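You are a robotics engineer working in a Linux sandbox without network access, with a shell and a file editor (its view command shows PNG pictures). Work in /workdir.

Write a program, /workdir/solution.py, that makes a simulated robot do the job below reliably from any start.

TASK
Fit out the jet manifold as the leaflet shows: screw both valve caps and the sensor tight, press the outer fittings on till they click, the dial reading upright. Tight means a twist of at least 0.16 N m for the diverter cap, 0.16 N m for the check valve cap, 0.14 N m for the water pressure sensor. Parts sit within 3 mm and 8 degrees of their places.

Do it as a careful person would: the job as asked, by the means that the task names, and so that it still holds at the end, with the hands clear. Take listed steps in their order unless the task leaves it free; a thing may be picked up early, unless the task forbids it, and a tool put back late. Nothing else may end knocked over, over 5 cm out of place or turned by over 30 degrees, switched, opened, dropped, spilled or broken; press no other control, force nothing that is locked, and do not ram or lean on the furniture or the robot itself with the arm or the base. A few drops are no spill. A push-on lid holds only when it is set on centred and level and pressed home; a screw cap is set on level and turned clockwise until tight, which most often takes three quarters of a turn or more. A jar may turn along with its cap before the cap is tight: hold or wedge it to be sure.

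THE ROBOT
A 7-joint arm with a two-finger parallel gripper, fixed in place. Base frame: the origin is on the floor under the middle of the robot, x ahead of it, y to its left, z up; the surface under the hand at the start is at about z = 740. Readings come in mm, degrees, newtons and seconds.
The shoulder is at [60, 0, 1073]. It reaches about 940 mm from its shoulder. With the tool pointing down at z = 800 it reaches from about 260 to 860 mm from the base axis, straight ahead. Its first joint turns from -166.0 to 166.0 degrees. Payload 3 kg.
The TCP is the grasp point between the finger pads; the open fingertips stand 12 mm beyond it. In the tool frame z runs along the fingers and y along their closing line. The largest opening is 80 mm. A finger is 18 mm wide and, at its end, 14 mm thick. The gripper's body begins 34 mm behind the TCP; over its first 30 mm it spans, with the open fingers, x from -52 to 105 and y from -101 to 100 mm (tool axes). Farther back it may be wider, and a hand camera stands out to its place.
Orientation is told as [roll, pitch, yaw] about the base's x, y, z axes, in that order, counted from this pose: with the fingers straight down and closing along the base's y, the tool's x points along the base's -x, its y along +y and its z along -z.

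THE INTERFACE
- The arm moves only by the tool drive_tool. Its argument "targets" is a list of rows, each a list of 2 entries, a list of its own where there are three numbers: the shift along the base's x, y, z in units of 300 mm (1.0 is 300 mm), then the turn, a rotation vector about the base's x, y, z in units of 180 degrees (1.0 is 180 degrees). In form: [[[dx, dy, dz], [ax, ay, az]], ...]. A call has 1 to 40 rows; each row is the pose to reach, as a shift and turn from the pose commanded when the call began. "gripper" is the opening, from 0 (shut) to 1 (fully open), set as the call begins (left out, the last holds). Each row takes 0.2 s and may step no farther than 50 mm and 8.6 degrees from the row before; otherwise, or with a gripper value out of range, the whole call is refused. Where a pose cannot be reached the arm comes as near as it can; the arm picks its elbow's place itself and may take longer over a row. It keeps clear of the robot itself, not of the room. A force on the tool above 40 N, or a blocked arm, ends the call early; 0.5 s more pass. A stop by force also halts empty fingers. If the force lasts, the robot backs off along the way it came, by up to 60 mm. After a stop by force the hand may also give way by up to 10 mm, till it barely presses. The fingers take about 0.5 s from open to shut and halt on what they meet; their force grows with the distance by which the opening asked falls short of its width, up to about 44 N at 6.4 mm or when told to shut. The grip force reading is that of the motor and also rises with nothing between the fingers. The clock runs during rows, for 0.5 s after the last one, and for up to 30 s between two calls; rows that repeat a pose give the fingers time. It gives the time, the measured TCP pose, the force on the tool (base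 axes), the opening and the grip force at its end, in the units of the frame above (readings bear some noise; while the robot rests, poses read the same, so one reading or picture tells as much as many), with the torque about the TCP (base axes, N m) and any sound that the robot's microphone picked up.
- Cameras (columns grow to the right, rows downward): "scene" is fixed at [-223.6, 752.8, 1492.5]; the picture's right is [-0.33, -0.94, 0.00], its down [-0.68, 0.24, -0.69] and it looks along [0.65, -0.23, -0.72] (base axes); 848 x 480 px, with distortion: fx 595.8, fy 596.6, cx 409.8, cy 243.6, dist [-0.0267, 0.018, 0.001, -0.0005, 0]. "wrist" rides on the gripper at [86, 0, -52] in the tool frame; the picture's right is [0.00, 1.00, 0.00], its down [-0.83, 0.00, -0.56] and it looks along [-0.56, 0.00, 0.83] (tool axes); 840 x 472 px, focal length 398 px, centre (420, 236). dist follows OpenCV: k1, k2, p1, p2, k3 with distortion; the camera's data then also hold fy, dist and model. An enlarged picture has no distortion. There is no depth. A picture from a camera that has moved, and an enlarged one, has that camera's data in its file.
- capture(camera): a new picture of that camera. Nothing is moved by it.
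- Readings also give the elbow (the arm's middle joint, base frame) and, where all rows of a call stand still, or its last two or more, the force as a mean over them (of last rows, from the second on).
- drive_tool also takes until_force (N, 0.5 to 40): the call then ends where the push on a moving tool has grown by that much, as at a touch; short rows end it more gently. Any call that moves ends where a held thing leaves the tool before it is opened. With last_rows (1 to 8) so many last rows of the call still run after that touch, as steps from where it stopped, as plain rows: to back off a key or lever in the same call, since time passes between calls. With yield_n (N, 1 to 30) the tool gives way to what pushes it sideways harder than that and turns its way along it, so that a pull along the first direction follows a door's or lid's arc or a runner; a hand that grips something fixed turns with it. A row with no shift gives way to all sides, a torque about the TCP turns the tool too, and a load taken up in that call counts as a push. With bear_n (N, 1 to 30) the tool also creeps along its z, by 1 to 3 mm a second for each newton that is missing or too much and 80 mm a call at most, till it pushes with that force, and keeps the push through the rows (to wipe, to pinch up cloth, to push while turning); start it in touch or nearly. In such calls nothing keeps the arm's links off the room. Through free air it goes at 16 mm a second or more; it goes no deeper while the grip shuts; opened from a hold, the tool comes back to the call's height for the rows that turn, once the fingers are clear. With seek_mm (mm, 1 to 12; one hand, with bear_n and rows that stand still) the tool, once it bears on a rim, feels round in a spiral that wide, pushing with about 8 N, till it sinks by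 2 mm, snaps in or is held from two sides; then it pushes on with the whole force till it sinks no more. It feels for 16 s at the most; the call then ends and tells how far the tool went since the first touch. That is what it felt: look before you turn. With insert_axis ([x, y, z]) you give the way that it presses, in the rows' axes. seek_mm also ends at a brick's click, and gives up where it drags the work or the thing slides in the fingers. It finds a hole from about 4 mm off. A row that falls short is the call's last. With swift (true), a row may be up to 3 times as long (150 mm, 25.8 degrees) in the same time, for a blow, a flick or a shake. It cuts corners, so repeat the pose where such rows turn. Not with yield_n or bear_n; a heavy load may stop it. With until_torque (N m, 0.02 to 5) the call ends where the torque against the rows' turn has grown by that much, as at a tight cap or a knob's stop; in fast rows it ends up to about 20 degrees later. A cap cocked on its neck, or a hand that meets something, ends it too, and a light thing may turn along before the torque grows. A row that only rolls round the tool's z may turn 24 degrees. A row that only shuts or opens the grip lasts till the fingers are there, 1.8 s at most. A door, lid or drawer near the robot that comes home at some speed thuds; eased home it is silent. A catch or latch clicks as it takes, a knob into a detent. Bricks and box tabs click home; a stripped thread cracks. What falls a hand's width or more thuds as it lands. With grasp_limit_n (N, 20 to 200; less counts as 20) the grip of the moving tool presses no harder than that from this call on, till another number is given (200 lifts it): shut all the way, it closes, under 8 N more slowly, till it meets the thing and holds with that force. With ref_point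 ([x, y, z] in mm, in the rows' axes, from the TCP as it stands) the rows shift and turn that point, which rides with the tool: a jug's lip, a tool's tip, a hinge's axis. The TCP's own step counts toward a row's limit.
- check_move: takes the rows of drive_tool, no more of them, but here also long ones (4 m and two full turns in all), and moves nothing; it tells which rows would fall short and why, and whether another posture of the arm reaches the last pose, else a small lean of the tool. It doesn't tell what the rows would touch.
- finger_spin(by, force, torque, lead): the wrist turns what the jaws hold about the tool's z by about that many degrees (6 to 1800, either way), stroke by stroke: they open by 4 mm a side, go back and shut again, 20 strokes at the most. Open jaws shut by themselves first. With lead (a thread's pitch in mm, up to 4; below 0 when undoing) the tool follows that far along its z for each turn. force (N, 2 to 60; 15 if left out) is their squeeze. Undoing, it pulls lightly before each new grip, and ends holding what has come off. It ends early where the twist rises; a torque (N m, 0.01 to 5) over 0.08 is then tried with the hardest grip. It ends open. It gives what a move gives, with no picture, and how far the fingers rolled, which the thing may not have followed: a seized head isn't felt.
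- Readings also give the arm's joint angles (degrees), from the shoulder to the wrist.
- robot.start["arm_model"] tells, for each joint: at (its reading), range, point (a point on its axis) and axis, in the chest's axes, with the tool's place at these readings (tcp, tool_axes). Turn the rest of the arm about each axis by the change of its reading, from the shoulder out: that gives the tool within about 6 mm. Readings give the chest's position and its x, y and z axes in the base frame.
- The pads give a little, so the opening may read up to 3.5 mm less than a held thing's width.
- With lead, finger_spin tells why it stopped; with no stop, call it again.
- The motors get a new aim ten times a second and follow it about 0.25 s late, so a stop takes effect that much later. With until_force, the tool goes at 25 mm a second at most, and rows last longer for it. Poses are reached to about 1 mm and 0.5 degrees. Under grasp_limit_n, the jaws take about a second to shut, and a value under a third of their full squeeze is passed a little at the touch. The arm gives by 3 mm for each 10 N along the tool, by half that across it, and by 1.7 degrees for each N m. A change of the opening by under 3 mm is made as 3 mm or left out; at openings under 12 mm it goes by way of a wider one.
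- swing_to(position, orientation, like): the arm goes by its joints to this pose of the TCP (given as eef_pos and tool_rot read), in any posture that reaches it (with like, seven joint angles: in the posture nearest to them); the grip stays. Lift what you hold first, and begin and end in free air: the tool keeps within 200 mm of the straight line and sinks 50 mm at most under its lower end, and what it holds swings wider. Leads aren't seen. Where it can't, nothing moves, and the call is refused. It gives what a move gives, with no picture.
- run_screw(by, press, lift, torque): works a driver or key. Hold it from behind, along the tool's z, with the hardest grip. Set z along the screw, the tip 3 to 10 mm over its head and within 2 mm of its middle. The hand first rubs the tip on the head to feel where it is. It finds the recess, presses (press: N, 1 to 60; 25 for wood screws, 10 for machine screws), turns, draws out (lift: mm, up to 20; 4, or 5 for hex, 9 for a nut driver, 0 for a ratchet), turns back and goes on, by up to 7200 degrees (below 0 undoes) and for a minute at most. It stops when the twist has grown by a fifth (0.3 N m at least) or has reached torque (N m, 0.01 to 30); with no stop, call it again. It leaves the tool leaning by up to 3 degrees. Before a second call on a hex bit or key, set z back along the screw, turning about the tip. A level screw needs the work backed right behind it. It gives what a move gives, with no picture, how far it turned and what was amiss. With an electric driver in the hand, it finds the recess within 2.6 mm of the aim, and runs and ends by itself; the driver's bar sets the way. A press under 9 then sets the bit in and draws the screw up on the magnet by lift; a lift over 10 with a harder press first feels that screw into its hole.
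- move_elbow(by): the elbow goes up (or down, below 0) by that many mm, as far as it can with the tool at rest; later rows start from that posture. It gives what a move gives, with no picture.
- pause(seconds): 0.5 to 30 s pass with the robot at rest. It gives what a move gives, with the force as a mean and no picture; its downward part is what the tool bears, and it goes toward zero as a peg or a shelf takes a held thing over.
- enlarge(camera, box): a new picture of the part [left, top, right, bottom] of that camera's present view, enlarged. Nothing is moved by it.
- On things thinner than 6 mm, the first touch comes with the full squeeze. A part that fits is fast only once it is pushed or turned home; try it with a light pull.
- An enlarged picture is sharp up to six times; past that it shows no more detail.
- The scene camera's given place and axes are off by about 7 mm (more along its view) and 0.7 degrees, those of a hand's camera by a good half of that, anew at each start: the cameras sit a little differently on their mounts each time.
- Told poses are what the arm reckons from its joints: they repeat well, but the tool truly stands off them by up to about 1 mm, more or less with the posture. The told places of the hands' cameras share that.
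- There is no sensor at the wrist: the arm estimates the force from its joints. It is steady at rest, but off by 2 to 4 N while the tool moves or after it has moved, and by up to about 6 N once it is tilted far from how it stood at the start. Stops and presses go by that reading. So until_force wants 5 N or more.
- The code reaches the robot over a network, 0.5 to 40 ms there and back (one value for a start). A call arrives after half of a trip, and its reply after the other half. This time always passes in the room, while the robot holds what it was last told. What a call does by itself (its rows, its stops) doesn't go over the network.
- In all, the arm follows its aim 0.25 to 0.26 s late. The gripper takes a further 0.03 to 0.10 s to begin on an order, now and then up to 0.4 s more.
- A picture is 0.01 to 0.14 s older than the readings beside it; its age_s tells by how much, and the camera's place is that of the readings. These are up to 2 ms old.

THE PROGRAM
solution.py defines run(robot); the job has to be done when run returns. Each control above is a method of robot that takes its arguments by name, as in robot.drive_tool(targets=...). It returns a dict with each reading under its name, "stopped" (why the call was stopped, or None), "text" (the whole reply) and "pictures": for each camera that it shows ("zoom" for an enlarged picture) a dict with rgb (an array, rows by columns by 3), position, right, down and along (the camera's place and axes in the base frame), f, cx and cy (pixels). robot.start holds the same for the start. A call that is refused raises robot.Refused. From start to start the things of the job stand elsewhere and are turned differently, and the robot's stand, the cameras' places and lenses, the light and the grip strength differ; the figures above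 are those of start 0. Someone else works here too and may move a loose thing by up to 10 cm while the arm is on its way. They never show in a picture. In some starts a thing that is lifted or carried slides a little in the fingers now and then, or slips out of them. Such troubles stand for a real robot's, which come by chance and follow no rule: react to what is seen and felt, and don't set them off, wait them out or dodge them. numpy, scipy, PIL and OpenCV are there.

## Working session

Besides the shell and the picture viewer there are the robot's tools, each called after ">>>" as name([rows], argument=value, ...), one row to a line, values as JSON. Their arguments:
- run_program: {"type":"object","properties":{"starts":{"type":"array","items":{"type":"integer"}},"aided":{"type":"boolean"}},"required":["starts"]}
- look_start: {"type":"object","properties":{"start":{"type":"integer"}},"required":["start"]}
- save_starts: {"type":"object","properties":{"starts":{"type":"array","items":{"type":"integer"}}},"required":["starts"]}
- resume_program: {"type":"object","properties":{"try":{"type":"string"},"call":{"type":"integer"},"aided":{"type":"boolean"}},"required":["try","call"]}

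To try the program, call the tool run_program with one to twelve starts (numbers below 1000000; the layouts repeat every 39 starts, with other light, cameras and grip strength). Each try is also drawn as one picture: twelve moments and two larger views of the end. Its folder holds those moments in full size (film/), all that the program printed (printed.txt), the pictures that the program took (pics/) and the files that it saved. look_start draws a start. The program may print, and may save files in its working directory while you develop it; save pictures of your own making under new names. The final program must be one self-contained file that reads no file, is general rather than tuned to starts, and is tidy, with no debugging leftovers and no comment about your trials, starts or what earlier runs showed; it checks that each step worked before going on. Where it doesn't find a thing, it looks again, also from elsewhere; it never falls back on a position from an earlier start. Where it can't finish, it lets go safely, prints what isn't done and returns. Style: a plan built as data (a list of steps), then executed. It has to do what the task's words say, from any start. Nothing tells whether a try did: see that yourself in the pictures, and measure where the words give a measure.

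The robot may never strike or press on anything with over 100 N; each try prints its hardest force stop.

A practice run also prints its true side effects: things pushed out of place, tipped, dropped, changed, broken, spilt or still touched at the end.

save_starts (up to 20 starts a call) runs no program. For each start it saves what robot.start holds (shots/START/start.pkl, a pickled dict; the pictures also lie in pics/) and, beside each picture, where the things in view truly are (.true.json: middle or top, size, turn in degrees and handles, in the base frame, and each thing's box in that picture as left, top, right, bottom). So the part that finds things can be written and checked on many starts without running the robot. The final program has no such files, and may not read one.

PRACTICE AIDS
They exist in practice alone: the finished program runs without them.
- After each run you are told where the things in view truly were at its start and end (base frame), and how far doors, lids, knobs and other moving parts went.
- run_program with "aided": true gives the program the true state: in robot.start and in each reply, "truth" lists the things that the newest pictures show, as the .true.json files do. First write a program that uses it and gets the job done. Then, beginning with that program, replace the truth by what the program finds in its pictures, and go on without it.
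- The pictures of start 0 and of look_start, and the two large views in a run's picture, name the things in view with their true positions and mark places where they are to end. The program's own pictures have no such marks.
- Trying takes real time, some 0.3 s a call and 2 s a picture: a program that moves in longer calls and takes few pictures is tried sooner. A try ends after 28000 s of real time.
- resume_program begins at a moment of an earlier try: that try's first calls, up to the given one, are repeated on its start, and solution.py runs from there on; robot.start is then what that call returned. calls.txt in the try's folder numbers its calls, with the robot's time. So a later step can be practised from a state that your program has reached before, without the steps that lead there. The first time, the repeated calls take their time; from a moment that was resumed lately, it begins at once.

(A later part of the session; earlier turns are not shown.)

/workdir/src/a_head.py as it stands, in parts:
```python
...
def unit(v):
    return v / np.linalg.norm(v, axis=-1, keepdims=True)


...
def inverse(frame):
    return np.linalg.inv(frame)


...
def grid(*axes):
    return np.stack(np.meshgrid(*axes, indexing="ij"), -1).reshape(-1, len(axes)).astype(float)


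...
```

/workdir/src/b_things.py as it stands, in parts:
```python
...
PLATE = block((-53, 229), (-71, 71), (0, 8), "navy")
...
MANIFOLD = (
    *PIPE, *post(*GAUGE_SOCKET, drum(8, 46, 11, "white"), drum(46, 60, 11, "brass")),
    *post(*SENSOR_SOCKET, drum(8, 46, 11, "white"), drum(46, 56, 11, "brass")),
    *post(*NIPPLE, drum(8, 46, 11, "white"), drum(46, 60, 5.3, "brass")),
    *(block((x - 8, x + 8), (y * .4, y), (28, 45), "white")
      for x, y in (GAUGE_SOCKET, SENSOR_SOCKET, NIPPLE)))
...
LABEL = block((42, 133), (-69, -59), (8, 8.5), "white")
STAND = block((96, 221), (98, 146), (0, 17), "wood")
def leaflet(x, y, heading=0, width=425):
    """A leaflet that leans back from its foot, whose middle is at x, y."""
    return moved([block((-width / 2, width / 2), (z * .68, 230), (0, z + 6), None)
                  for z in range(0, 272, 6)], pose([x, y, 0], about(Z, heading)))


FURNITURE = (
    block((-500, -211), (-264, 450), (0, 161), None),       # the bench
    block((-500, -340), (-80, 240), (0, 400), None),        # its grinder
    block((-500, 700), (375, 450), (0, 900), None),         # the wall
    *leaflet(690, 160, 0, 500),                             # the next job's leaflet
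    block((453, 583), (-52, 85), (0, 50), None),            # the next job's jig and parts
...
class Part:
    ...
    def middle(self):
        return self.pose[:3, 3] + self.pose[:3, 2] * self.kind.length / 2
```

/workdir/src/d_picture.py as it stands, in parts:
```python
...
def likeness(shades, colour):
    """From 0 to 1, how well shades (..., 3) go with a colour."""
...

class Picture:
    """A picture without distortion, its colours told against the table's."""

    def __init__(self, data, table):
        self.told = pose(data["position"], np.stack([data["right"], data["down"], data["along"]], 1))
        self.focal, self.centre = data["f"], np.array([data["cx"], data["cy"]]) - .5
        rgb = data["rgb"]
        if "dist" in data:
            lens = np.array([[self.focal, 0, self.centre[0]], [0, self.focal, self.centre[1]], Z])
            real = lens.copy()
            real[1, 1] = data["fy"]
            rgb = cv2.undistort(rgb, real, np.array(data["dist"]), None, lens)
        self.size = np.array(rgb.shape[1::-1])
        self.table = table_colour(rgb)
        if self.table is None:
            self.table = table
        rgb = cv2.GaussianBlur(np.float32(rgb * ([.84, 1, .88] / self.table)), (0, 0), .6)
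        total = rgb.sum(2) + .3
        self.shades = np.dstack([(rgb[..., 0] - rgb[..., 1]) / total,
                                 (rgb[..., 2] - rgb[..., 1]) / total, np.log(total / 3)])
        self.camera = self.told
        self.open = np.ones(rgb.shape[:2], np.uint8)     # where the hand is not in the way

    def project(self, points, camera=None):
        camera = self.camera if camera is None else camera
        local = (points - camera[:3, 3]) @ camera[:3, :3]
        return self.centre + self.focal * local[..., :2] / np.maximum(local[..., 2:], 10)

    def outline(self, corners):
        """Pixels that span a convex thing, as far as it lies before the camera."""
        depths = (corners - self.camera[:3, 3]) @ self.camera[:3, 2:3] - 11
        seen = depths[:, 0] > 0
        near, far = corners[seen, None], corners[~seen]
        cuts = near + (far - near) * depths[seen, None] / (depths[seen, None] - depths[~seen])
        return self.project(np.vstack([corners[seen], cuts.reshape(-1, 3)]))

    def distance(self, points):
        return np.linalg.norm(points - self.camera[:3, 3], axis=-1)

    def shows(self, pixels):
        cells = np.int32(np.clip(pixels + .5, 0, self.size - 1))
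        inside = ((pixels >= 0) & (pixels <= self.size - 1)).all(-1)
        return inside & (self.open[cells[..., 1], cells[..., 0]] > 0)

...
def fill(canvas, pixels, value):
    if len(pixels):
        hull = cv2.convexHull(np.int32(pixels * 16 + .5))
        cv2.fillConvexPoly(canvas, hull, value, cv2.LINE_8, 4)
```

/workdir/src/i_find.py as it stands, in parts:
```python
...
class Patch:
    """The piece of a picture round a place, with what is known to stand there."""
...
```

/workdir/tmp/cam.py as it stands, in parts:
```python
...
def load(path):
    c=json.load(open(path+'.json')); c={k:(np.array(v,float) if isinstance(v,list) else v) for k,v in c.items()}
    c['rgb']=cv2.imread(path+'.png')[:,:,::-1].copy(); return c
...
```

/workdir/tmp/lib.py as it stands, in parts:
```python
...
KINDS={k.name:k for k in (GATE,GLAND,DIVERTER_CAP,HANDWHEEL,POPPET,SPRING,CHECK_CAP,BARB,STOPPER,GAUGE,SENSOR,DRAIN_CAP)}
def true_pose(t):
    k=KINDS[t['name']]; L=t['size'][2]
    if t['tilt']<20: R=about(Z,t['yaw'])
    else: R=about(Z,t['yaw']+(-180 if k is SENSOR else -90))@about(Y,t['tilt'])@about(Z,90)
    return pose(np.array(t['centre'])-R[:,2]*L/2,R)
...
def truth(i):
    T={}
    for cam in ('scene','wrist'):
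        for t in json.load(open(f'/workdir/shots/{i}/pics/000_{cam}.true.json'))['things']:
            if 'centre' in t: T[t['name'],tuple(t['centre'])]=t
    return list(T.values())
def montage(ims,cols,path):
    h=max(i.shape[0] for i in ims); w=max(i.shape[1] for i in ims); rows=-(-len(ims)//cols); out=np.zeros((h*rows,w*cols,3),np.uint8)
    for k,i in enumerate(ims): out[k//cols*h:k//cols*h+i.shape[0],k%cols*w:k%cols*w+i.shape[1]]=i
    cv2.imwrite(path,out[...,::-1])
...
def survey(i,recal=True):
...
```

```bash
cd /workdir && cat src/f_locate.py src/g_arm.py src/h_eyes.py
```

```text
# ---------------------------------------------------------------- finding the manifold

# The edges of its bores: x, y, height, radius.
BORES = ((0, 0, 70.8, 20.85), (64, 0, 70.8, 14.87), *((x, 0, 70.8, 9.82) for x in PORTS))
TABLE_HEIGHT = 740


def descend(cost, start, steps, rounds=7):
    """A low point of cost near start, by steps along each axis that halve as they fail."""
    best, steps = np.array(start, float), np.diag(np.array(steps, float))
    lowest = cost(best)
    for _ in range(rounds):
        for _ in range(12):
            before = lowest
            for step in steps:
                for trial in (best + step, best - step):
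                    value = cost(trial)
                    if value < lowest:
                        best, lowest = trial, value
                        break
            if lowest == before:
                break
        steps /= 2
    return best, lowest


def sight_manifold(picture):
    """The manifold's rough pose in the base frame, and how well the picture shows it there."""
    shrink, middle = 4, pose([88, 0, 0])
    layers = {"table": block((-78, 254), (-96, 96), (0, 0), None).corners, "navy": PLATE.corners,
              "white": np.vstack([s.corners[::3] for s in PIPE])}
    like = {colour: cv2.resize(likeness(picture.shades, colour), None, fx=1 / shrink,
                               fy=1 / shrink, interpolation=cv2.INTER_AREA) for colour in layers}

    def placed(guess):
        return pose([*guess[:2], TABLE_HEIGHT], about(Z, guess[2])) @ inverse(middle)

    def cost(guess):
        labels, frame = np.zeros(like["navy"].shape, np.uint8), placed(guess)
        for label, corners in enumerate(layers.values(), 1):
            pixels = picture.project(carry(frame, corners), picture.told)
            fill(labels, (pixels + .5) / shrink - .5, label)
        return -picture.shows(pixels).mean() * np.prod([
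            cv2.mean(like[colour], np.uint8(labels == label))[0]
            for label, colour in enumerate(layers, 1)])

    places = grid(range(-1000, 1000, 25), range(-1000, 1000, 25), [TABLE_HEIGHT + 8])
    pixels = picture.project(places, picture.told)
    keep = picture.shows(pixels) & (abs(np.hypot(*places.T[:2]) - 675) < 325)
    if not keep.any():
        return None, 0
    near = np.prod([cv2.GaussianBlur(like[colour], (0, 0), blur * 1000 / max(
        picture.told[2, 3] - TABLE_HEIGHT, 500)) for colour, blur in zip(layers, (8, 4, 2.5))], 0)
    columns, rows = np.int32(pixels[keep] / shrink).T
    guesses = [(*place[:2], heading_of(place) - 90 + off) for off in range(-60, 61, 12)
               for place in places[keep][np.argsort(-near[rows, columns])[:400]]]
    best, lowest = descend(cost, min(guesses, key=cost), (12, 12, 4), 4)
    return placed(best), -lowest


def bores_in(picture, bores, reach):
    """How far from where they should be, within reach (mm), some bores are seen; how clearly."""
    inner, outer = (picture.project(np.vstack([circle(radius + off, height, 40) + [x, y, 0]
                                               for x, y, height, radius in bores]))
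                    for off in (-.7, .7))
    step = reach * picture.focal / picture.distance(np.mean(bores, 0)[:3]) / 24
    shift = np.zeros(2)
    for count in (24, 4, 4):
        shifts = shift + grid(*[range(-count, count + 1)] * 2) * step
        dark, light = (picture.sample(ring + shifts[:, None])[..., 2] for ring in (inner, outer))
        contrast = np.clip(light - dark, -.1, .4).mean(1)
        shift, step = shifts[contrast.argmax()], step / 3.5
    return shift, contrast.max() * picture.shows(outer).all()


def calibrate(pictures, frame):
    """From the bores in several pictures of the hand's camera: the manifold's pose, how that
    camera sits off its told place, and the misfit in pixels."""
    def unpack(values):
        return (frame @ pose(values[6:9], about(Z, values[9])),
                pose(values[:3], turn(values[3:6])))

    def misfit(values):
        manifold, mount = unpack(values)
        return np.concatenate([
            *(picture.project(carry(manifold, [bore[:3]])[0], picture.told @ mount) - pixel
              for picture, bore, pixel in seen),
            values[:3] / 20, values[3:6] / 2, values[8:9] * 2])

    values = np.zeros(10)
    for reach in (25, 6, 2, 1):
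        manifold, mount = unpack(values)
        seen = []
        for picture in pictures:
            picture.camera = inverse(manifold) @ picture.told @ mount
            for bores in [BORES] if reach > 10 else [[bore] for bore in BORES]:
                shift, contrast = bores_in(picture, bores, reach)
                seen += [(picture, bore, picture.project(np.array(bore[:3])) + shift)
                         for bore in bores if contrast > .05]
        if len(seen) < 12:
            return frame, pose(), np.inf
        fit = least_squares(misfit, values, loss="soft_l1", f_scale=.5, x_scale="jac")
        values = fit.x
    return *unpack(values), np.percentile(abs(fit.fun[:-7]), 80)




def sight_leaflet(pictures):
    """Where the leaflet's foot is and how it is turned, from the edges of its white margin."""
    rim = np.array([*((x, 0, 0) for x in range(-210, 211, 10)),
                    *((x, z * .69, z) for x in (-212.5, 212.5) for z in range(5, 100, 5))])
    outward = np.where(rim[:, 2:] > 0, np.sign(rim) * X, -Y)
    inward = np.where(rim[:, 2:] > 0, -outward, (0, .6, .8))
    greens = [likeness(picture.shades, "table") for picture in pictures]

    def contrast(guesses):
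        frames = pose(guesses * (1, 1, 0), about(Z, guesses[:, 2]))
        total = 0
        for picture, green in zip(pictures, greens):
            pixels = [picture.project(carry(frames, rim + way * 4)) for way in (outward, inward)]
            outer, inner = (cv2.remap(green, np.float32(p), None, cv2.INTER_LINEAR) for p in pixels)
            total += ((outer - inner) * picture.shows(pixels[0]) * picture.shows(pixels[1])).mean(1)
        return total / len(pictures)

    guesses = grid(range(0, 181, 6), range(145, 211, 4), np.arange(-6, 6.1, 1.5))
    near = guesses[contrast(guesses).argmax()] + grid(range(-6, 7), range(-5, 6), (-1, -.5, 0, .5, 1))
    scores = contrast(near)
    return near[scores > .95 * scores.max()].mean(0), scores.max()
# ---------------------------------------------------------------- driving the arm

class Mishap(Exception):
    """Something went otherwise than planned; what was being done may be tried anew."""


class Arm:
    """The robot's controls, with poses told in the manifold's frame."""

    def __init__(self, robot):
        self.robot, self.kinematics, self.frame = robot, Kinematics(robot.start), pose()
        self.heard = ""
        self.note(robot.start)
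        self.aim = self.measured
        self.load = np.zeros((0, 3))        # points on what is held, in the tool's frame

    def note(self, reply):
        rot = Rotation.from_euler("xyz", reply["tool_rot"], degrees=True).as_matrix()
        self.measured = pose(reply["eef_pos"], rot @ DOWN)
        self.joints, self.width = np.array(reply["joint angles"]), reply["grip_width"]
        self.force = np.array(reply.get("mean force", reply["wrist_force"]))
        self.twist = reply["ft_torque"][2]
        self.stopped = reply["stopped"]
        self.heard += str(reply.get("heard", ""))

    @property
    def tool(self):
        return inverse(self.frame) @ self.measured

    @property
    def target(self):
        return inverse(self.frame) @ self.aim

    def drive(self, goal, step=40, hold=0, opening=None, **options):
        """Go straight to a pose, by steps of so many mm; tell whether nothing stopped the arm."""
        goal = self.frame @ goal
        shift, spin = (goal - self.aim)[:3, 3], turn_of(goal[:3, :3] @ self.aim[:3, :3].T)
        count = math.ceil(max(np.linalg.norm(shift) / step, np.linalg.norm(spin) / 8, 1))
        count = min(count, 40 - hold)
        shares = np.minimum(np.arange(1, count + hold + 1) / count, 1)
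        if opening is not None:
            options["gripper"] = float(min(opening / 80, 1))
        self.note(self.robot.drive_tool(targets=[
            [(shift * share / 300).tolist(), (spin * share / 180).tolist()] for share in shares],
            **options))
        self.aim = self.measured if self.stopped else goal
        return not self.stopped

    def go(self, goal, **options):
        """Go straight through free air, and make sure of arriving."""
        if not self.drive(goal, **options) or gap(self.tool, goal) > 4:
            raise Mishap(self.stopped or "the arm fell short")

    def grip(self, opening, **options):
        self.drive(self.target, opening=opening, hold=1, **options)

    def swing(self, goal, joints):
        goal = self.frame @ goal
        angles = Rotation.from_matrix(goal[:3, :3] @ DOWN).as_euler("xyz", degrees=True)
        try:
            self.note(self.robot.swing_to(position=goal[:3, 3].tolist(), like=joints.tolist(),
                                          orientation=angles.tolist()))
        except self.robot.Refused as refusal:
            raise Mishap(str(refusal)) from None
        arrived = not self.stopped and gap(self.measured, goal) < 4
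        self.aim = goal if arrived else self.measured
        if not arrived:
            raise Mishap(self.stopped or "the arm fell short")

    def clear(self, postures, heights):
        """Whether hand, load and links keep off the room as the joints go through postures."""
        joints = np.vstack([np.linspace(a, b, 25) for a, b in zip(postures, postures[1:])])
        local = inverse(self.frame)
        hand = carry(local @ self.kinematics.forward(joints)[2],
                     np.vstack([fingers(self.width), PALM, self.load]))
        links = carry(local, self.kinematics.links(joints))
        return min(heights.room(hand - Z * 8).min(), heights.room(links).min()) >= 10

    def travel(self, goal, joints, heights):
        """Rise as far as need be, swing over and sink to a pose."""
        ends, seeds, route = np.stack([self.tool, goal]), np.stack([self.joints, joints]), None
        for height in (0, 140, 170, 200, 240, 290, 350):
            tops = raised(ends, np.maximum(height - ends[:, 2, 3], 0))
            postures, reached = self.kinematics.inverse(self.frame @ tops, seeds)
            if reached.all() or route is None:
                route = tops, postures
                if self.clear(postures, heights):
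                    break
        tops, postures = route
        if gap(tops[0], self.tool) > 1:
            self.go(tops[0])
        self.swing(tops[1], postures[1])
        if gap(tops[1], goal) > 1:
            self.go(goal)
# ---------------------------------------------------------------- looking

# The views of a survey: the point looked at, the heading and dip of the gaze, the distance.
SURVEY = (((88, 0, 40), 90, 70, 380), ((20, 40, 30), 25, 62, 330), ((-20, -180, 0), 90, 80, 350),
          ((260, -180, 0), 90, 80, 350), ((170, 40, 30), 155, 62, 330),
          ((260, 110, 0), 90, 72, 330), ((-30, 110, 0), 90, 72, 330))
CLOSE_VIEWS = (((70, 0, 72), 0, 56, 190), ((105, 0, 72), 90, 56, 190),
               ((140, 0, 72), 180, 56, 190), ((105, 0, 72), 270, 56, 190))


class Eyes:
    """Takes pictures with the hand's camera and tells their places in the manifold's frame."""

    def __init__(self, arm, planner):
        self.arm, self.planner = arm, planner
        pictures = arm.robot.start["pictures"]
        self.scene = Picture(pictures["scene"], np.array([146., 178, 164]))
        first = Picture(pictures["wrist"], self.scene.table)
        self.table, self.seat = first.table, inverse(arm.measured) @ first.told
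        self.mount = pose()

    def place(self, picture):
        picture.camera = inverse(self.arm.frame) @ picture.told @ self.mount
        return picture

    def shoot(self):
        self.arm.note(self.arm.robot.pause(seconds=.5))
        picture = Picture(self.arm.robot.capture(camera="wrist")["pictures"]["wrist"], self.table)
        self.table = picture.table
        for finger in np.split(fingers(self.arm.width), 2):
            padded = (finger[:, None] + grid(*[(-1.5, 1.5)] * 3)).reshape(-1, 3)
            fill(picture.open, picture.project(padded, self.seat @ self.mount), 0)
        return self.place(picture)

    def view(self, point, heading, dip, distance):
        """The tool's pose from which its camera gazes at a point."""
        rot = about(Z, heading) @ about(Y, dip - 56) @ DOWN
        return pose(point - rot @ (self.seat[:3, 2] * distance + self.seat[:3, 3]), rot)

    def look(self, point, heading, dip, distance, heights):
        """A picture from the view that is nearest to the one asked and that the arm can reach."""
        changes = grid(range(-60, 61, 15), (0, -8, -16, 10), (0, 40, -40))
        tools = np.stack([self.view(np.array(point, float), *change + (heading, dip, distance))
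                          for change in changes])
        joints, cost = self.planner.postures(tools, heights)
        cost += np.linalg.norm(changes / (25, 8, 40), axis=1) + 3 * heights.risk(tools, 80)
        if not np.isfinite(cost.min()):
            raise Mishap("no view can be reached")
        self.arm.travel(tools[cost.argmin()], joints[cost.argmin()], heights)
        return self.shoot()
```

```bash
cd /workdir && cat src/i_find.py tmp/lib.py tmp/d1.py dev/s1.py tmp/mk.sh
```

```text
# ---------------------------------------------------------------- finding the parts

# What else a known surface may pass for, in its shade or its gloss.
PASSES_FOR = {"white": ("grey", "cream"), "brass": ("black",), "chrome": ("steel", "grey")}


def hides(solid, place, camera):
    """Whether a solid would stand before a thing at that place, where the two overlap."""
    nearest = (np.clip(place, solid.corners.min(0), solid.corners.max(0)) * .9
               + solid.corners.mean(0) * .1)
    return (camera - nearest) @ (nearest - place) > 0


class Patch:
    """The piece of a picture round a place, with what is known to stand there."""

    def __init__(self, picture, place, reach, known):
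        self.picture, self.gains = picture, {}
        self.scale = picture.focal / max((place - picture.camera[:3, 3]) @ picture.camera[:3, 2], 50)
        span = picture.project(place + grid(*[(-reach, reach)] * 3) * .8)
        self.corner, end = (np.int32(np.clip(p, 0, picture.size)) for p in (span.min(0), span.max(0)))
        box = np.s_[self.corner[1]:end[1], self.corner[0]:end[0]]
        self.shades = picture.shades[box]
        self.seen, self.explained = (np.zeros(self.shades.shape[:2], np.float32) for _ in range(2))
        if not self.seen.size:
            return
        colours, labels = [None, *COLOURS], np.zeros(self.seen.shape, np.uint8)
        known = sorted(known, key=lambda solid: -picture.distance(solid.corners.mean(0)))
        for solid in (TABLE, PLATE, LABEL, STAND, *known):
            fill(labels, picture.outline(solid.corners) - self.corner, colours.index(solid.colour))
        for solid in known:
            if hides(solid, place, picture.camera[:3, 3]):
                fill(labels, picture.outline(solid.corners) - self.corner, 0)
        self.seen[(labels > 0) & (picture.open[box] > 0)] = 1
        for label in np.unique(labels[labels > 0]):
            where = cv2.dilate(np.uint8(labels == label), np.ones((3, 3))) > 0
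            for colour in (colours[label], *PASSES_FOR.get(colours[label], ())):
                self.explained[where] = np.maximum(self.explained[where],
                                                   likeness(self.shades[where], colour))

    def sight(self, place):
        """How much of the close surroundings of a place is seen."""
        pixels = self.picture.project(place + grid(*[(-10, 0, 10)] * 3)) - self.corner
        return self.seen.size and cv2.remap(self.seen, np.float32([pixels]), None, 0).mean()

    def gain(self, colour):
        """How much better each pixel goes with a colour than with what is known to be there."""
        if colour not in self.gains:
            self.gains[colour] = self.seen * (
                likeness(self.shades, colour) - np.maximum(self.explained, .35) if colour else 0)
        return self.gains[colour]

    def outline(self, kind, frame):
        """For each pixel, which of a part's solids shows there, counted from 1."""
        labels = np.zeros(self.seen.shape, np.uint8)
        level = (self.picture.camera - frame)[:3, 3] @ frame[:3, 2]
        for k in np.argsort(-abs(kind.levels - level)):
            pixels = self.picture.project(carry(frame, kind.solids[k].corners))
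            fill(labels, pixels - self.corner, int(k) + 1)
        return labels

    def weigh(self, kind, frame):
        """The gain over a part's outline, and how much of that outline is seen; in mm²."""
        labels = self.outline(kind, frame)
        gain = sum(self.gain(s.colour)[labels == k].sum() for k, s in enumerate(kind.solids, 1))
        return np.array([gain, self.seen[labels > 0].sum()]) / self.scale ** 2


class Evidence:
    """What the pictures that show a place best tell about a part near it."""

    def __init__(self, pictures, kind, place, known, slack=14, count=5):
        near = [p for p in pictures if p.shows(p.project(place + grid(*[(-9, 9)] * 3))).any()]
        patches = [Patch(p, place, kind.reach + slack, known) for p in near]
        patches.sort(key=lambda patch: -patch.sight(place) * patch.scale)
        self.kind, self.patches = kind, [p for p in patches[:count] if p.sight(place) > .1]

    def weigh(self, frame):
        return sum((patch.weigh(self.kind, frame) for patch in self.patches), np.zeros(2))

    def score(self, frame):
        """The area that a part at this pose explains, by the picture."""
        return self.weigh(frame)[0] / max(len(self.patches), 1)

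    def fit(self, frame):
        """The gain by the area: 0.65 where all goes with the part, below 0 where little does."""
        gain, area = self.weigh(frame)
        return gain / (area + 50)

    def adjust(self, frame, motions, rounds=4, stiffness=0):
        """The best pose near a given one, by motions: shifts and turns about the part's middle."""
        middle = pose(carry(frame, [Z * self.kind.length / 2])[0])

        def shifted(amounts):
            motion = amounts @ motions
            return middle @ pose(motion[:3], turn(motion[3:])) @ inverse(middle) @ frame

        def cost(amounts):
            return np.square(amounts) @ (stiffness * ones) - self.score(shifted(amounts))

        ones = np.ones(len(motions))
        return shifted(descend(cost, 0 * ones, ones, rounds)[0])

    def slide(self, frame, by=4, rounds=4):
        """The best pose near a given one, as the part slides on what it rests on."""
        lying = 20 < lean_of(frame) < 160
        motions = np.diag([by, by, 0, 0, 0, 3. * by])[[0, 1, 5][:2 + lying]]
        return self.adjust(frame, motions, rounds)

    def settle(self, place):
        """The best resting pose near a place."""
        best = []
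        for k, lean in enumerate(self.kind.rests):
            frames = [resting(self.kind, *place[:2], heading, lean)
                      for heading in range(0, 360, 30 if lean % 180 else 360)]
            scores = [self.score(frame) for frame in frames]
            for n in np.argsort(scores)[-2:]:
                frame = self.slide(frames[n], 5, 2)
                frame = self.slide(rested(self.kind, frame), 1.5, 2)
                best.append((self.score(frame) * (.93 if k else 1), frame))
        return max(best, key=lambda pair: pair[0])[1]


def likely_places(pictures, kinds, known):
    """For each kind, the places where the pictures together show most of its colours."""
    places = grid(range(-196, 480, 4), range(-412, 240, 4)).reshape(169, -1, 2)
    sums = {kind: np.zeros((2, *places.shape[:2]), np.float32) for kind in kinds}
    for picture in pictures:
        free = picture.open.copy()
        for solid in known:
            fill(free, picture.outline(solid.corners), 0)
        shades, free = picture.shades[::2, ::2], free[::2, ::2]
        floor = np.max([likeness(shades, c) for c in ("table", "navy", "wood")], 0)
        for kind in kinds:
            colours = {s.colour for s in kind.solids} - {"black", "brass", "chrome", None}
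            like = np.max([likeness(shades, c) for c in colours or {"black"}], 0)
            layers = cv2.GaussianBlur(np.dstack([(like - floor).clip(-.1) * free, np.float32(free)]),
                                      (0, 0), 2.5)
            height = kind.length * .6 if kind.rests[0] == 0 else 13
            pixels = picture.project(np.dstack([places, np.full(places.shape[:2], height)]))
            sums[kind] += np.moveaxis(cv2.remap(layers, np.float32(pixels / 2), None,
                                                cv2.INTER_LINEAR), 2, 0)
    leads = {}
    for kind, (gain, weight) in sums.items():
        mean = cv2.GaussianBlur(gain / (weight + 1), (0, 0), 1.5)
        peaks = (mean == cv2.dilate(mean, np.ones((9, 9)))) & (mean > .04)
        leads[kind] = places[peaks][np.argsort(-mean[peaks])[:8]]
    return leads


def find_parts(pictures, wanted, known):
    """Parts of the wanted kinds, the plainest first, each hiding or explaining what it covers."""
    def judged(kind, place, frame=None):
        evidence = Evidence(pictures, kind, place, known)
        part = Part(kind, evidence.settle(place) if frame is None else frame)
        return evidence.score(part.pose), evidence.fit(part.pose), part

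    wanted, known, found = list(wanted), list(known), []
    leads = [judged(kind, np.array([*place, 15]))
             for kind, places in likely_places(pictures, set(wanted), known).items()
             for place in places]
    while leads := [lead for lead in leads if lead[2].kind in wanted and lead[1] > .1]:
        leads.sort(key=lambda lead: lead[0])
        score, fit, part = leads.pop()
        print(part.kind.name, round(score), round(fit, 2), part.middle.round(), [(round(l[0]), round(l[1],2)) for l in leads if l[2].kind is part.kind][::-1]) if DEBUG else 0
        found.append(part)
        wanted.remove(part.kind)
        known += part.solids
        leads = [judged(other.kind, other.middle, other.pose)
                 if np.linalg.norm(other.middle - part.middle) < part.kind.reach + other.kind.reach
                 else (score, fit, other) for score, fit, other in leads if other.kind in wanted]
    return found
import sys,json,pickle,glob,time,os
for f in sorted(glob.glob('/workdir/src/[a-x]_*.py')): exec(compile(open(f).read(),f,'exec'))
np.set_printoptions(suppress=True,linewidth=200)
KINDS={k.name:k for k in (GATE,GLAND,DIVERTER_CAP,HANDWHEEL,POPPET,SPRING,CHECK_CAP,BARB,STOPPER,GAUGE,SENSOR,DRAIN_CAP)}
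def true_pose(t):
    k=KINDS[t['name']]; L=t['size'][2]
    if t['tilt']<20: R=about(Z,t['yaw'])
    else: R=about(Z,t['yaw']+(-180 if k is SENSOR else -90))@about(Y,t['tilt'])@about(Z,90)
    return pose(np.array(t['centre'])-R[:,2]*L/2,R)
def start(i): return pickle.load(open(f'/workdir/shots/{i}/start.pkl','rb'))
def truth(i):
    T={}
    for cam in ('scene','wrist'):
        for t in json.load(open(f'/workdir/shots/{i}/pics/000_{cam}.true.json'))['things']:
            if 'centre' in t: T[t['name'],tuple(t['centre'])]=t
    return list(T.values())
def montage(ims,cols,path):
    h=max(i.shape[0] for i in ims); w=max(i.shape[1] for i in ims); rows=-(-len(ims)//cols); out=np.zeros((h*rows,w*cols,3),np.uint8)
    for k,i in enumerate(ims): out[k//cols*h:k//cols*h+i.shape[0],k%cols*w:k%cols*w+i.shape[1]]=i
    cv2.imwrite(path,out[...,::-1])
def exactM(i):
    x,y,yaw,ex=pickle.load(open('/workdir/tmp/mpose.pkl','rb'))[i%39]
    if i%39==5: y=36
    R=about(Z,yaw)[:2,:2]; o={-90:(665,36.6),-45:(338.3,673.5),-135:(573.5,-384.9)}[yaw]
    d=(np.array([x,y])-o)@R; d=np.round(d/50)*50
    return pose([*(o+R@d),740],about(Z,yaw))
def overlay(pic,rgb,solids,col=(255,0,255),scale=1):
    for s in solids:
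        c=s.corners
        if ((c-pic.camera[:3,3])@pic.camera[:3,2]).min()<15: continue
        q=(pic.project(c)+.5)*scale-.5
        if len(c)==8:
            for a in range(8):
                for b in (1,2,4):
                    if not a&b: cv2.line(rgb,*[tuple(np.int32(np.clip(q[k],-1e5,1e5)*16)) for k in (a,a|b)],col,1,cv2.LINE_AA,4)
        else:
            cv2.polylines(rgb,[cv2.convexHull(np.int32(q*16)),np.int32(q[len(q)//2:]*16)],True,col,1,cv2.LINE_AA,4)
    return rgb
def survey(i,recal=True):
    d=pickle.load(open(sorted(glob.glob(f'/workdir/runs/*_start{i}/survey.pkl'))[-1],'rb'))
    P=[]; table=Picture(d['start']['pictures']['scene'],None).table
    for s in d['shots']:
        p=Picture(s,table); p.rgb=s['rgb']; P.append(p)
        for finger in np.split(fingers(80),2):
            fill(p.open,p.project((finger[:,None]+grid(*[(-1.5,1.5)]*3)).reshape(-1,3),d['seat']),0)
    if recal: d['frame'],d['mount'],d['e']=calibrate(P,d['second'])
    for p in P: p.camera=inverse(d['frame'])@p.told@d['mount']
    return P,d
exec(open('tmp/lib.py').read())
DEBUG='-v' in sys.argv
leaf=pickle.load(open('tmp/leaf.pkl','rb'))
for i in [int(a) for a in sys.argv[1:] if a!='-v']:
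    P,d=survey(i,False); t=time.time()
    found=find_parts(P,[s.kind for s in PLAN],[*MANIFOLD,*FURNITURE,*leaflet(*leaf[i])])
    T=[Part(KINDS[t['name']],inverse(d['frame'])@true_pose(t)) for t in truth(i) if t['name'] in KINDS]; out=[]
    for t_ in T:
        c=[p for p in found if p.kind is t_.kind]
        if not c: out.append(t_.kind.name+' MISSING'); continue
        p=min(c,key=lambda p:np.linalg.norm(p.middle-t_.middle)); e=p.middle-t_.middle; a=np.degrees(np.arccos(min(1,p.pose[:3,2]@t_.pose[:3,2])))
        if np.linalg.norm(e)>2 or a>4: out.append(f'{t_.kind.name}{t_.middle.round()} {e.round(1)} {a:.0f}')
    print(i,round(time.time()-t),'s',*out,sep=' | ',flush=True)
import pickle
class Tap:
    def __init__(s,robot): s.r=robot; s.start=robot.start; s.Refused=robot.Refused; s.shots=[]; s.truth={}
    def __getattr__(s,name):
        def call(**k):
            o=getattr(s.r,name)(**k)
            if name in('capture','enlarge'):
                d=list(o['pictures'].values())[0]; s.shots.append(d)
            return o
        return call
def run(robot):
    tap=Tap(robot); arm=Arm(tap); planner=Planner(arm); eyes=Eyes(arm,planner)
    arm.frame,score=sight_manifold(eyes.scene); rough=arm.frame
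    heights=Heights([STAND,*leaflet(-200,150,560)])
    P=[]
    for k,v in enumerate(SURVEY+CLOSE_VIEWS):
        P.append(eyes.look(*v,heights))
        if k==0:
            arm.frame,score2=sight_manifold(P[0]); second=arm.frame
    F,mount,e=calibrate(P,arm.frame)
    pickle.dump(dict(shots=tap.shots,rough=rough,second=second,frame=F,mount=mount,seat=eyes.seat,start=robot.start),open('survey.pkl','wb'))
    print(round(score2,2),F[:3,3].round(1),heading_of(F[:3,0]).round(2),round(e,2))
#!/bin/bash
cd /workdir; for f in src/[a-x]_*.py "$@"; do cat $f; echo; echo; done > solution.py; python3 -c "import ast;ast.parse(open('solution.py').read())"
```

```bash
cd /workdir && cat tmp/col2.py && cat > tmp/v1.py <<'E'
exec(open('tmp/lib.py').read())
i=int(sys.argv[1]); P,d=survey(i,False)
montage([P[k].rgb for k in map(int,sys.argv[2:])],2,'tmp/a.png')
E
python3 tmp/v1.py 1 0 1 2 3 4 5
```

```text
exec(open('tmp/lib.py').read())
leaf=pickle.load(open('tmp/leaf.pkl','rb')); D={}
for i in leaf:
    P,d=survey(i,False)
    T=[Part(KINDS[t['name']],inverse(d['frame'])@true_pose(t)) for t in truth(i) if t['name'] in KINDS]
    for k,p in enumerate(P):
        for t in T:
            if not p.shows(p.project(t.middle)): continue
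            pa=Patch(p,t.middle,t.kind.reach+8,[*MANIFOLD,*FURNITURE,*[s for o in T if o is not t for s in o.solids]])
            if not pa.seen.size: continue
            L=pa.outline(t.kind,t.pose)
            for n,s in enumerate(t.kind.solids,1):
                m=(cv2.erode(np.uint8(L==n),np.ones((5,5)))>0)&(pa.seen>0)
                if s.colour and m.any(): D.setdefault((t.kind.name,s.colour),{}).setdefault(i,[]).append(pa.shades[m])
            m=(cv2.dilate(np.uint8(L>0),np.ones((17,17)))>0)&~(cv2.dilate(np.uint8(L>0),np.ones((7,7)))>0)&(pa.seen>0)
            if abs(t.middle[1])>110: D.setdefault(('halo','table'),{}).setdefault(i,[]).append(pa.shades[m])
    print(i,[p.table.round().tolist() for p in (P[0],P[3],P[7],P[9])])
D={k:{i:np.vstack(x) for i,x in v.items()} for k,v in D.items()}; pickle.dump(D,open('tmp/col.pkl','wb'))
for k in [('halo','table'),('diverter cap','black'),('check valve cap','grey'),('water pressure sensor','cream'),('pressure gauge','white')]:
    print(k)
    for i,x in D[k].items(): print('  ',i,(np.median(x,0)*[1000,1000,100]).round(),(x.std(0)*[1000,1000,100]).round(),likeness(x,k[1]).mean().round(2),end='\n' if list(D[k]).index(i)%2 else '')
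    print()
```

View /workdir/tmp/a.png

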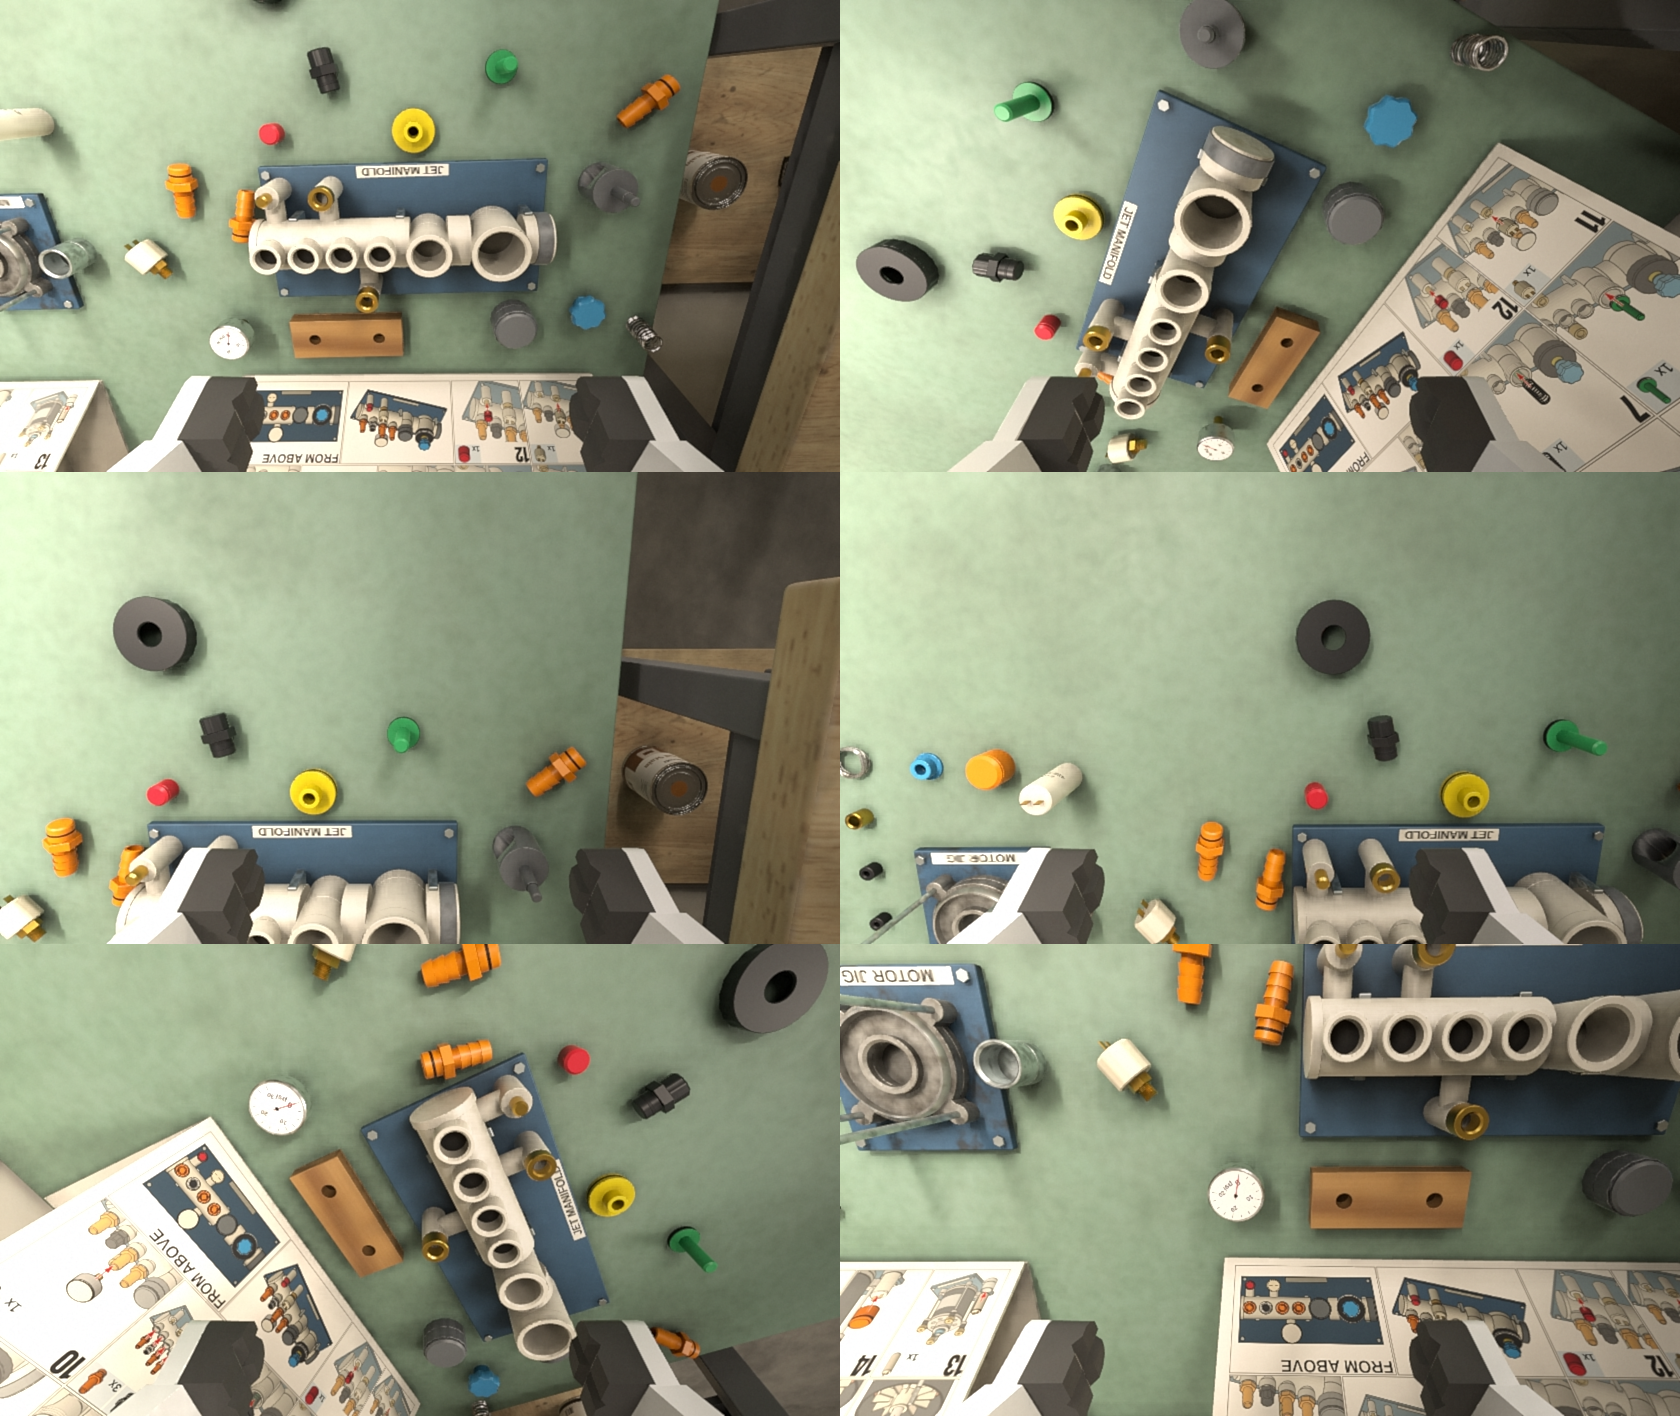

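```bash
cd /workdir && python3 - <<'E'
import re
s=open('src/d_picture.py').read()
old=s[s.index("        rgb = cv2.GaussianBlur(np.float32(rgb * ([.84"):s.index("        self.camera = self.told")]
new='''        self.shades = shades_of(rgb, self.table)
'''
s=s.replace(old,new)
s=s.replace('''class Picture:''','''def shades_of(rgb, table):
    """Each pixel's hue, and its log brightness beside that of the table near it."""
    scaled = cv2.GaussianBlur(np.float32(rgb * ([.84, 1, .88] / table)), (0, 0), .6)
    scaled[rgb[..., 1] > 248] = scaled[rgb[..., 1] > 248, 1:2]      # too bright to have a hue
    total = scaled.sum(2) + .3
    shades = np.dstack([(scaled[..., 0] - scaled[..., 1]) / total,
                        (scaled[..., 2] - scaled[..., 1]) / total, np.log(total / 3)])
    few = shades[::8, ::8]
    green = np.float32(likeness(few, "table") > .6)
    light, weight = (cv2.GaussianBlur(layer, (0, 0), 6) for layer in (few[..., 2] * green, green))
    shades[..., 2] -= cv2.resize(light / (weight + .03), rgb.shape[1::-1])
    return shades


class Picture:''')
open('src/d_picture.py','w').write(s)
E
cat > tmp/col2.py <<'E'
exec(open('tmp/lib.py').read())
leaf=pickle.load(open('tmp/leaf.pkl','rb')); D={}
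for i in leaf:
    P,d=survey(i,False)
    T=[Part(KINDS[t['name']],inverse(d['frame'])@true_pose(t)) for t in truth(i) if t['name'] in KINDS]
    for k,p in enumerate(P):
        for t in T:
            if not p.shows(p.project(t.middle)): continue
            pa=Patch(p,t.middle,t.kind.reach+8,[*MANIFOLD,*FURNITURE,*[s for o in T if o is not t for s in o.solids]])
            if not pa.seen.size: continue
            L=pa.outline(t.kind,t.pose)
            for n,s in enumerate(t.kind.solids,1):
                m=(cv2.erode(np.uint8(L==n),np.ones((3,3)))>0)&(cv2.erode(np.uint8(L>0),np.ones((5,5)))>0)&(pa.seen>0)
                if s.colour and m.any(): D.setdefault((t.kind.name[:14],s.colour),{}).setdefault(i,[]).append(pa.shades[m][::3])
            m=(cv2.dilate(np.uint8(L>0),np.ones((17,17)))>0)&~(cv2.dilate(np.uint8(L>0),np.ones((7,7)))>0)&(pa.seen>0)
            if abs(t.middle[1])>110: D.setdefault(('halo','table'),{}).setdefault(i,[]).append(pa.shades[m][::5])
        lab=np.zeros(p.open.shape,np.uint8)
        for n,s in enumerate((PLATE,LABEL,STAND),1): fill(lab,p.outline(s.corners),n)
        for s in MANIFOLD: fill(lab,p.outline(s.corners),4 if s.colour=='white' else 9)
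        for s in MANIFOLD:
            if s.colour!='white': fill(lab,p.outline(s.corners),9)
        for s in [*leaflet(*leaf[i]),*[s for t in T for s in t.solids]]: fill(lab,p.outline(s.corners),9)
        for n,c in ((1,'navy'),(3,'wood'),(4,'white')):
            m=cv2.erode(np.uint8(lab==n)*p.open,np.ones((9,9)))>0
            D.setdefault(('fixed',c),{}).setdefault(i,[]).append(p.shades[m][::23])
D={k:{i:np.vstack(x) for i,x in v.items()} for k,v in D.items()}; pickle.dump(D,open('tmp/col.pkl','wb'))
E
cat > tmp/col4.py <<'E'
exec(open('tmp/lib.py').read())
D=pickle.load(open('tmp/col.pkl','rb')); rng=np.random.default_rng(0)
for k,v in sorted(D.items(),key=lambda kv:kv[0][1]):
    x=np.vstack([a[rng.integers(len(a),size=600)] for a in v.values() if len(a)]).astype(float)
    out=[]
    n=2
    order=np.argsort(x[:,2]); mu=np.array([np.median(x[c],0) for c in np.array_split(order,n)]); C=np.array([np.diag([.02,.02,.25])**2]*n); w=np.ones(n)/n
    for it in range(40):
        d=x[:,None]-mu; q=np.einsum('nki,kij,nkj->nk',d,np.linalg.inv(C),d); r=w*(1+q/5)**-4/np.sqrt(np.linalg.det(C)); r/=r.sum(1,keepdims=True); u=r*8/(5+q)
        mu=(u[...,None]*x[:,None]).sum(0)/u.sum(0)[:,None]; C=np.einsum('nk,nki,nkj->kij',u,d,d)/r.sum(0)[:,None,None]; w=r.mean(0)
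    for j in range(n):
        c,s=unit(mu[j,:2]); R=np.array([[c,s,0],[-s,c,0],[0,0,1]]); sd=np.sqrt(np.diag(R@C[j]@R.T))
        out.append(f'{w[j]:.2f} ({mu[j,0]:.3f},{mu[j,1]:.3f},{mu[j,2]:.2f}; {sd[0]:.3f},{sd[1]:.3f},{sd[2]:.2f})')
    print(f'{k[1]:7}{k[0]:15}',*out,'min like',min(round(float(likeness(a,k[1]).mean()),2) for a in v.values() if len(a)))
E
python3 tmp/col2.py && python3 tmp/col4.py
```

```text
black  diverter cap    0.25 (-0.039,-0.030,-1.26; 0.013,0.008,0.36) 0.75 (-0.008,0.001,-0.62; 0.004,0.005,0.21) min like 0.4
black  hose barb       0.46 (0.112,-0.099,-0.73; 0.057,0.015,0.37) 0.54 (0.178,-0.164,-0.46; 0.031,0.022,0.35) min like 0.0
black  blanking stopp  0.44 (-0.023,-0.015,-0.95; 0.018,0.009,0.21) 0.56 (-0.007,-0.002,-0.64; 0.004,0.006,0.24) min like 0.53
black  stem gland      0.69 (0.005,-0.187,-1.07; 0.034,0.012,0.29) 0.31 (0.022,-0.216,-0.33; 0.019,0.008,0.17) min like 0.0
brass  water pressure  0.72 (0.080,-0.196,-0.36; 0.023,0.013,0.26) 0.28 (0.023,-0.132,-0.32; 0.080,0.023,0.45) min like 0.04
brass  pressure gauge  0.87 (0.003,-0.188,-0.79; 0.036,0.012,0.15) 0.13 (0.064,-0.068,0.15; 0.063,0.001,0.55) min like 0.04
chrome pressure gauge  0.34 (-0.020,-0.027,-0.14; 0.023,0.054,0.25) 0.66 (-0.052,-0.040,-0.09; 0.007,0.005,0.07) min like 0.65
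cream  water pressure  nan (nan,nan,nan; nan,nan,nan) nan (nan,nan,nan; nan,nan,nan) min like 0.37
green  check valve po  0.47 (-0.255,-0.171,-0.71; 0.049,0.008,0.22) 0.53 (-0.242,-0.156,-0.22; 0.064,0.004,0.13) min like 0.65
grey   diverter gate   0.43 (-0.026,-0.011,-0.53; 0.013,0.007,0.24) 0.57 (-0.014,0.004,-0.11; 0.003,0.005,0.09) min like 0.67
grey   check valve ca  0.33 (-0.028,-0.012,-0.60; 0.011,0.007,0.22) 0.67 (-0.013,0.003,-0.03; 0.003,0.004,0.07) min like 0.77
navy   fixed           0.40 (-0.059,0.041,-0.54; 0.013,0.008,0.23) 0.60 (-0.069,0.059,-0.24; 0.013,0.006,0.11) min like 0.79
orange hose barb       0.57 (0.199,-0.216,-0.30; 0.033,0.017,0.29) 0.43 (0.169,-0.194,0.05; 0.054,0.019,0.15) min like 0.74
red    drain cap       0.46 (0.317,0.005,-0.68; 0.058,0.011,0.28) 0.54 (0.366,0.026,-0.11; 0.063,0.004,0.10) min like 0.76
sky    valve handwhee  0.32 (-0.139,0.081,0.04; 0.028,0.009,0.27) 0.68 (-0.168,0.100,0.21; 0.007,0.006,0.06) min like 0.68
steel  coil spring     0.58 (-0.023,-0.027,-0.22; 0.012,0.009,0.20) 0.42 (-0.007,-0.010,0.13; 0.008,0.006,0.28) min like 0.82
table  halo            0.38 (-0.051,-0.043,-0.23; 0.006,0.005,0.18) 0.62 (-0.051,-0.038,-0.01; 0.005,0.003,0.05) min like 0.89
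white  fixed           0.45 (0.005,-0.035,-0.32; 0.009,0.005,0.38) 0.55 (0.003,-0.020,0.43; 0.007,0.005,0.21) min like 0.66
white  pressure gauge  0.11 (-0.023,-0.042,-0.04; 0.033,0.038,0.21) 0.89 (0.001,-0.006,0.66; 0.007,0.006,0.12) min like 0.0
wood   fixed           0.17 (0.080,-0.102,-0.40; 0.022,0.012,0.22) 0.83 (0.093,-0.105,0.12; 0.006,0.008,0.10) min like 0.7
yellow stem gland      0.32 (0.040,-0.327,-0.34; 0.039,0.014,0.33) 0.68 (0.038,-0.303,0.12; 0.052,0.007,0.12) min like 0.61/workdir/tmp/col4.py:9: RuntimeWarning: divide by zero encountered in divide
  d=x[:,None]-mu; q=np.einsum('nki,kij,nkj->nk',d,np.linalg.inv(C),d); r=w*(1+q/5)**-4/np.sqrt(np.linalg.det(C)); r/=r.sum(1,keepdims=True); u=r*8/(5+q)
/workdir/tmp/col4.py:9: RuntimeWarning: invalid value encountered in divide
  d=x[:,None]-mu; q=np.einsum('nki,kij,nkj->nk',d,np.linalg.inv(C),d); r=w*(1+q/5)**-4/np.sqrt(np.linalg.det(C)); r/=r.sum(1,keepdims=True); u=r*8/(5+q)
numpy/linalg/_linalg.py:2431: RuntimeWarning: invalid value encountered in det
  r = _umath_linalg.det(a, signature=signature)
```

```bash
cd /workdir && python3 - <<'E'
s=open('src/d_picture.py').read()
s=s.replace('''    scaled[rgb[..., 1] > 248] = scaled[rgb[..., 1] > 248, 1:2]      # too bright to have a hue
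''','''    glare = (rgb > (225, 248, 205)).all(2)
    scaled[glare] = scaled[glare, 1:2]
''')
open('src/d_picture.py','w').write(s)
E
cat > tmp/v2.py <<'E'
exec(open('tmp/lib.py').read())
ims=[]
for i in map(int,sys.argv[1].split(',')):
    P,d=survey(i,False)
    T=[Part(KINDS[t['name']],inverse(d['frame'])@true_pose(t)) for t in truth(i) if t['name'] in KINDS]
    for t in T:
        if not any(a in t.kind.name for a in sys.argv[2:]): continue
        c=[p for p in P if p.shows(p.project(t.middle+grid(*[(-22,22)]*3))).all()]
        if not c: continue
        p=min(c,key=lambda p:p.distance(t.middle)); q=p.project(t.middle); r=int(34*p.focal/((t.middle-p.camera[:3,3])@p.camera[:3,2])); k=130/r
        A=np.array([[k,0,130-k*q[0]],[0,k,130-k*q[1]]]); im=cv2.warpAffine(p.rgb,A,(260,260),flags=cv2.INTER_CUBIC); o=im.copy()
        for s in t.solids:
            u=(p.project(s.corners)-q)*k+130
            cv2.polylines(o,[cv2.convexHull(np.int32(u*16))],True,(255,0,255),1,cv2.LINE_AA,4)
        ims+= [im,o]
montage(ims[:30],6,'tmp/a.png')
E
python3 tmp/v2.py 5,3 barb sensor stopper gland gauge
```

```text
(no output)
```

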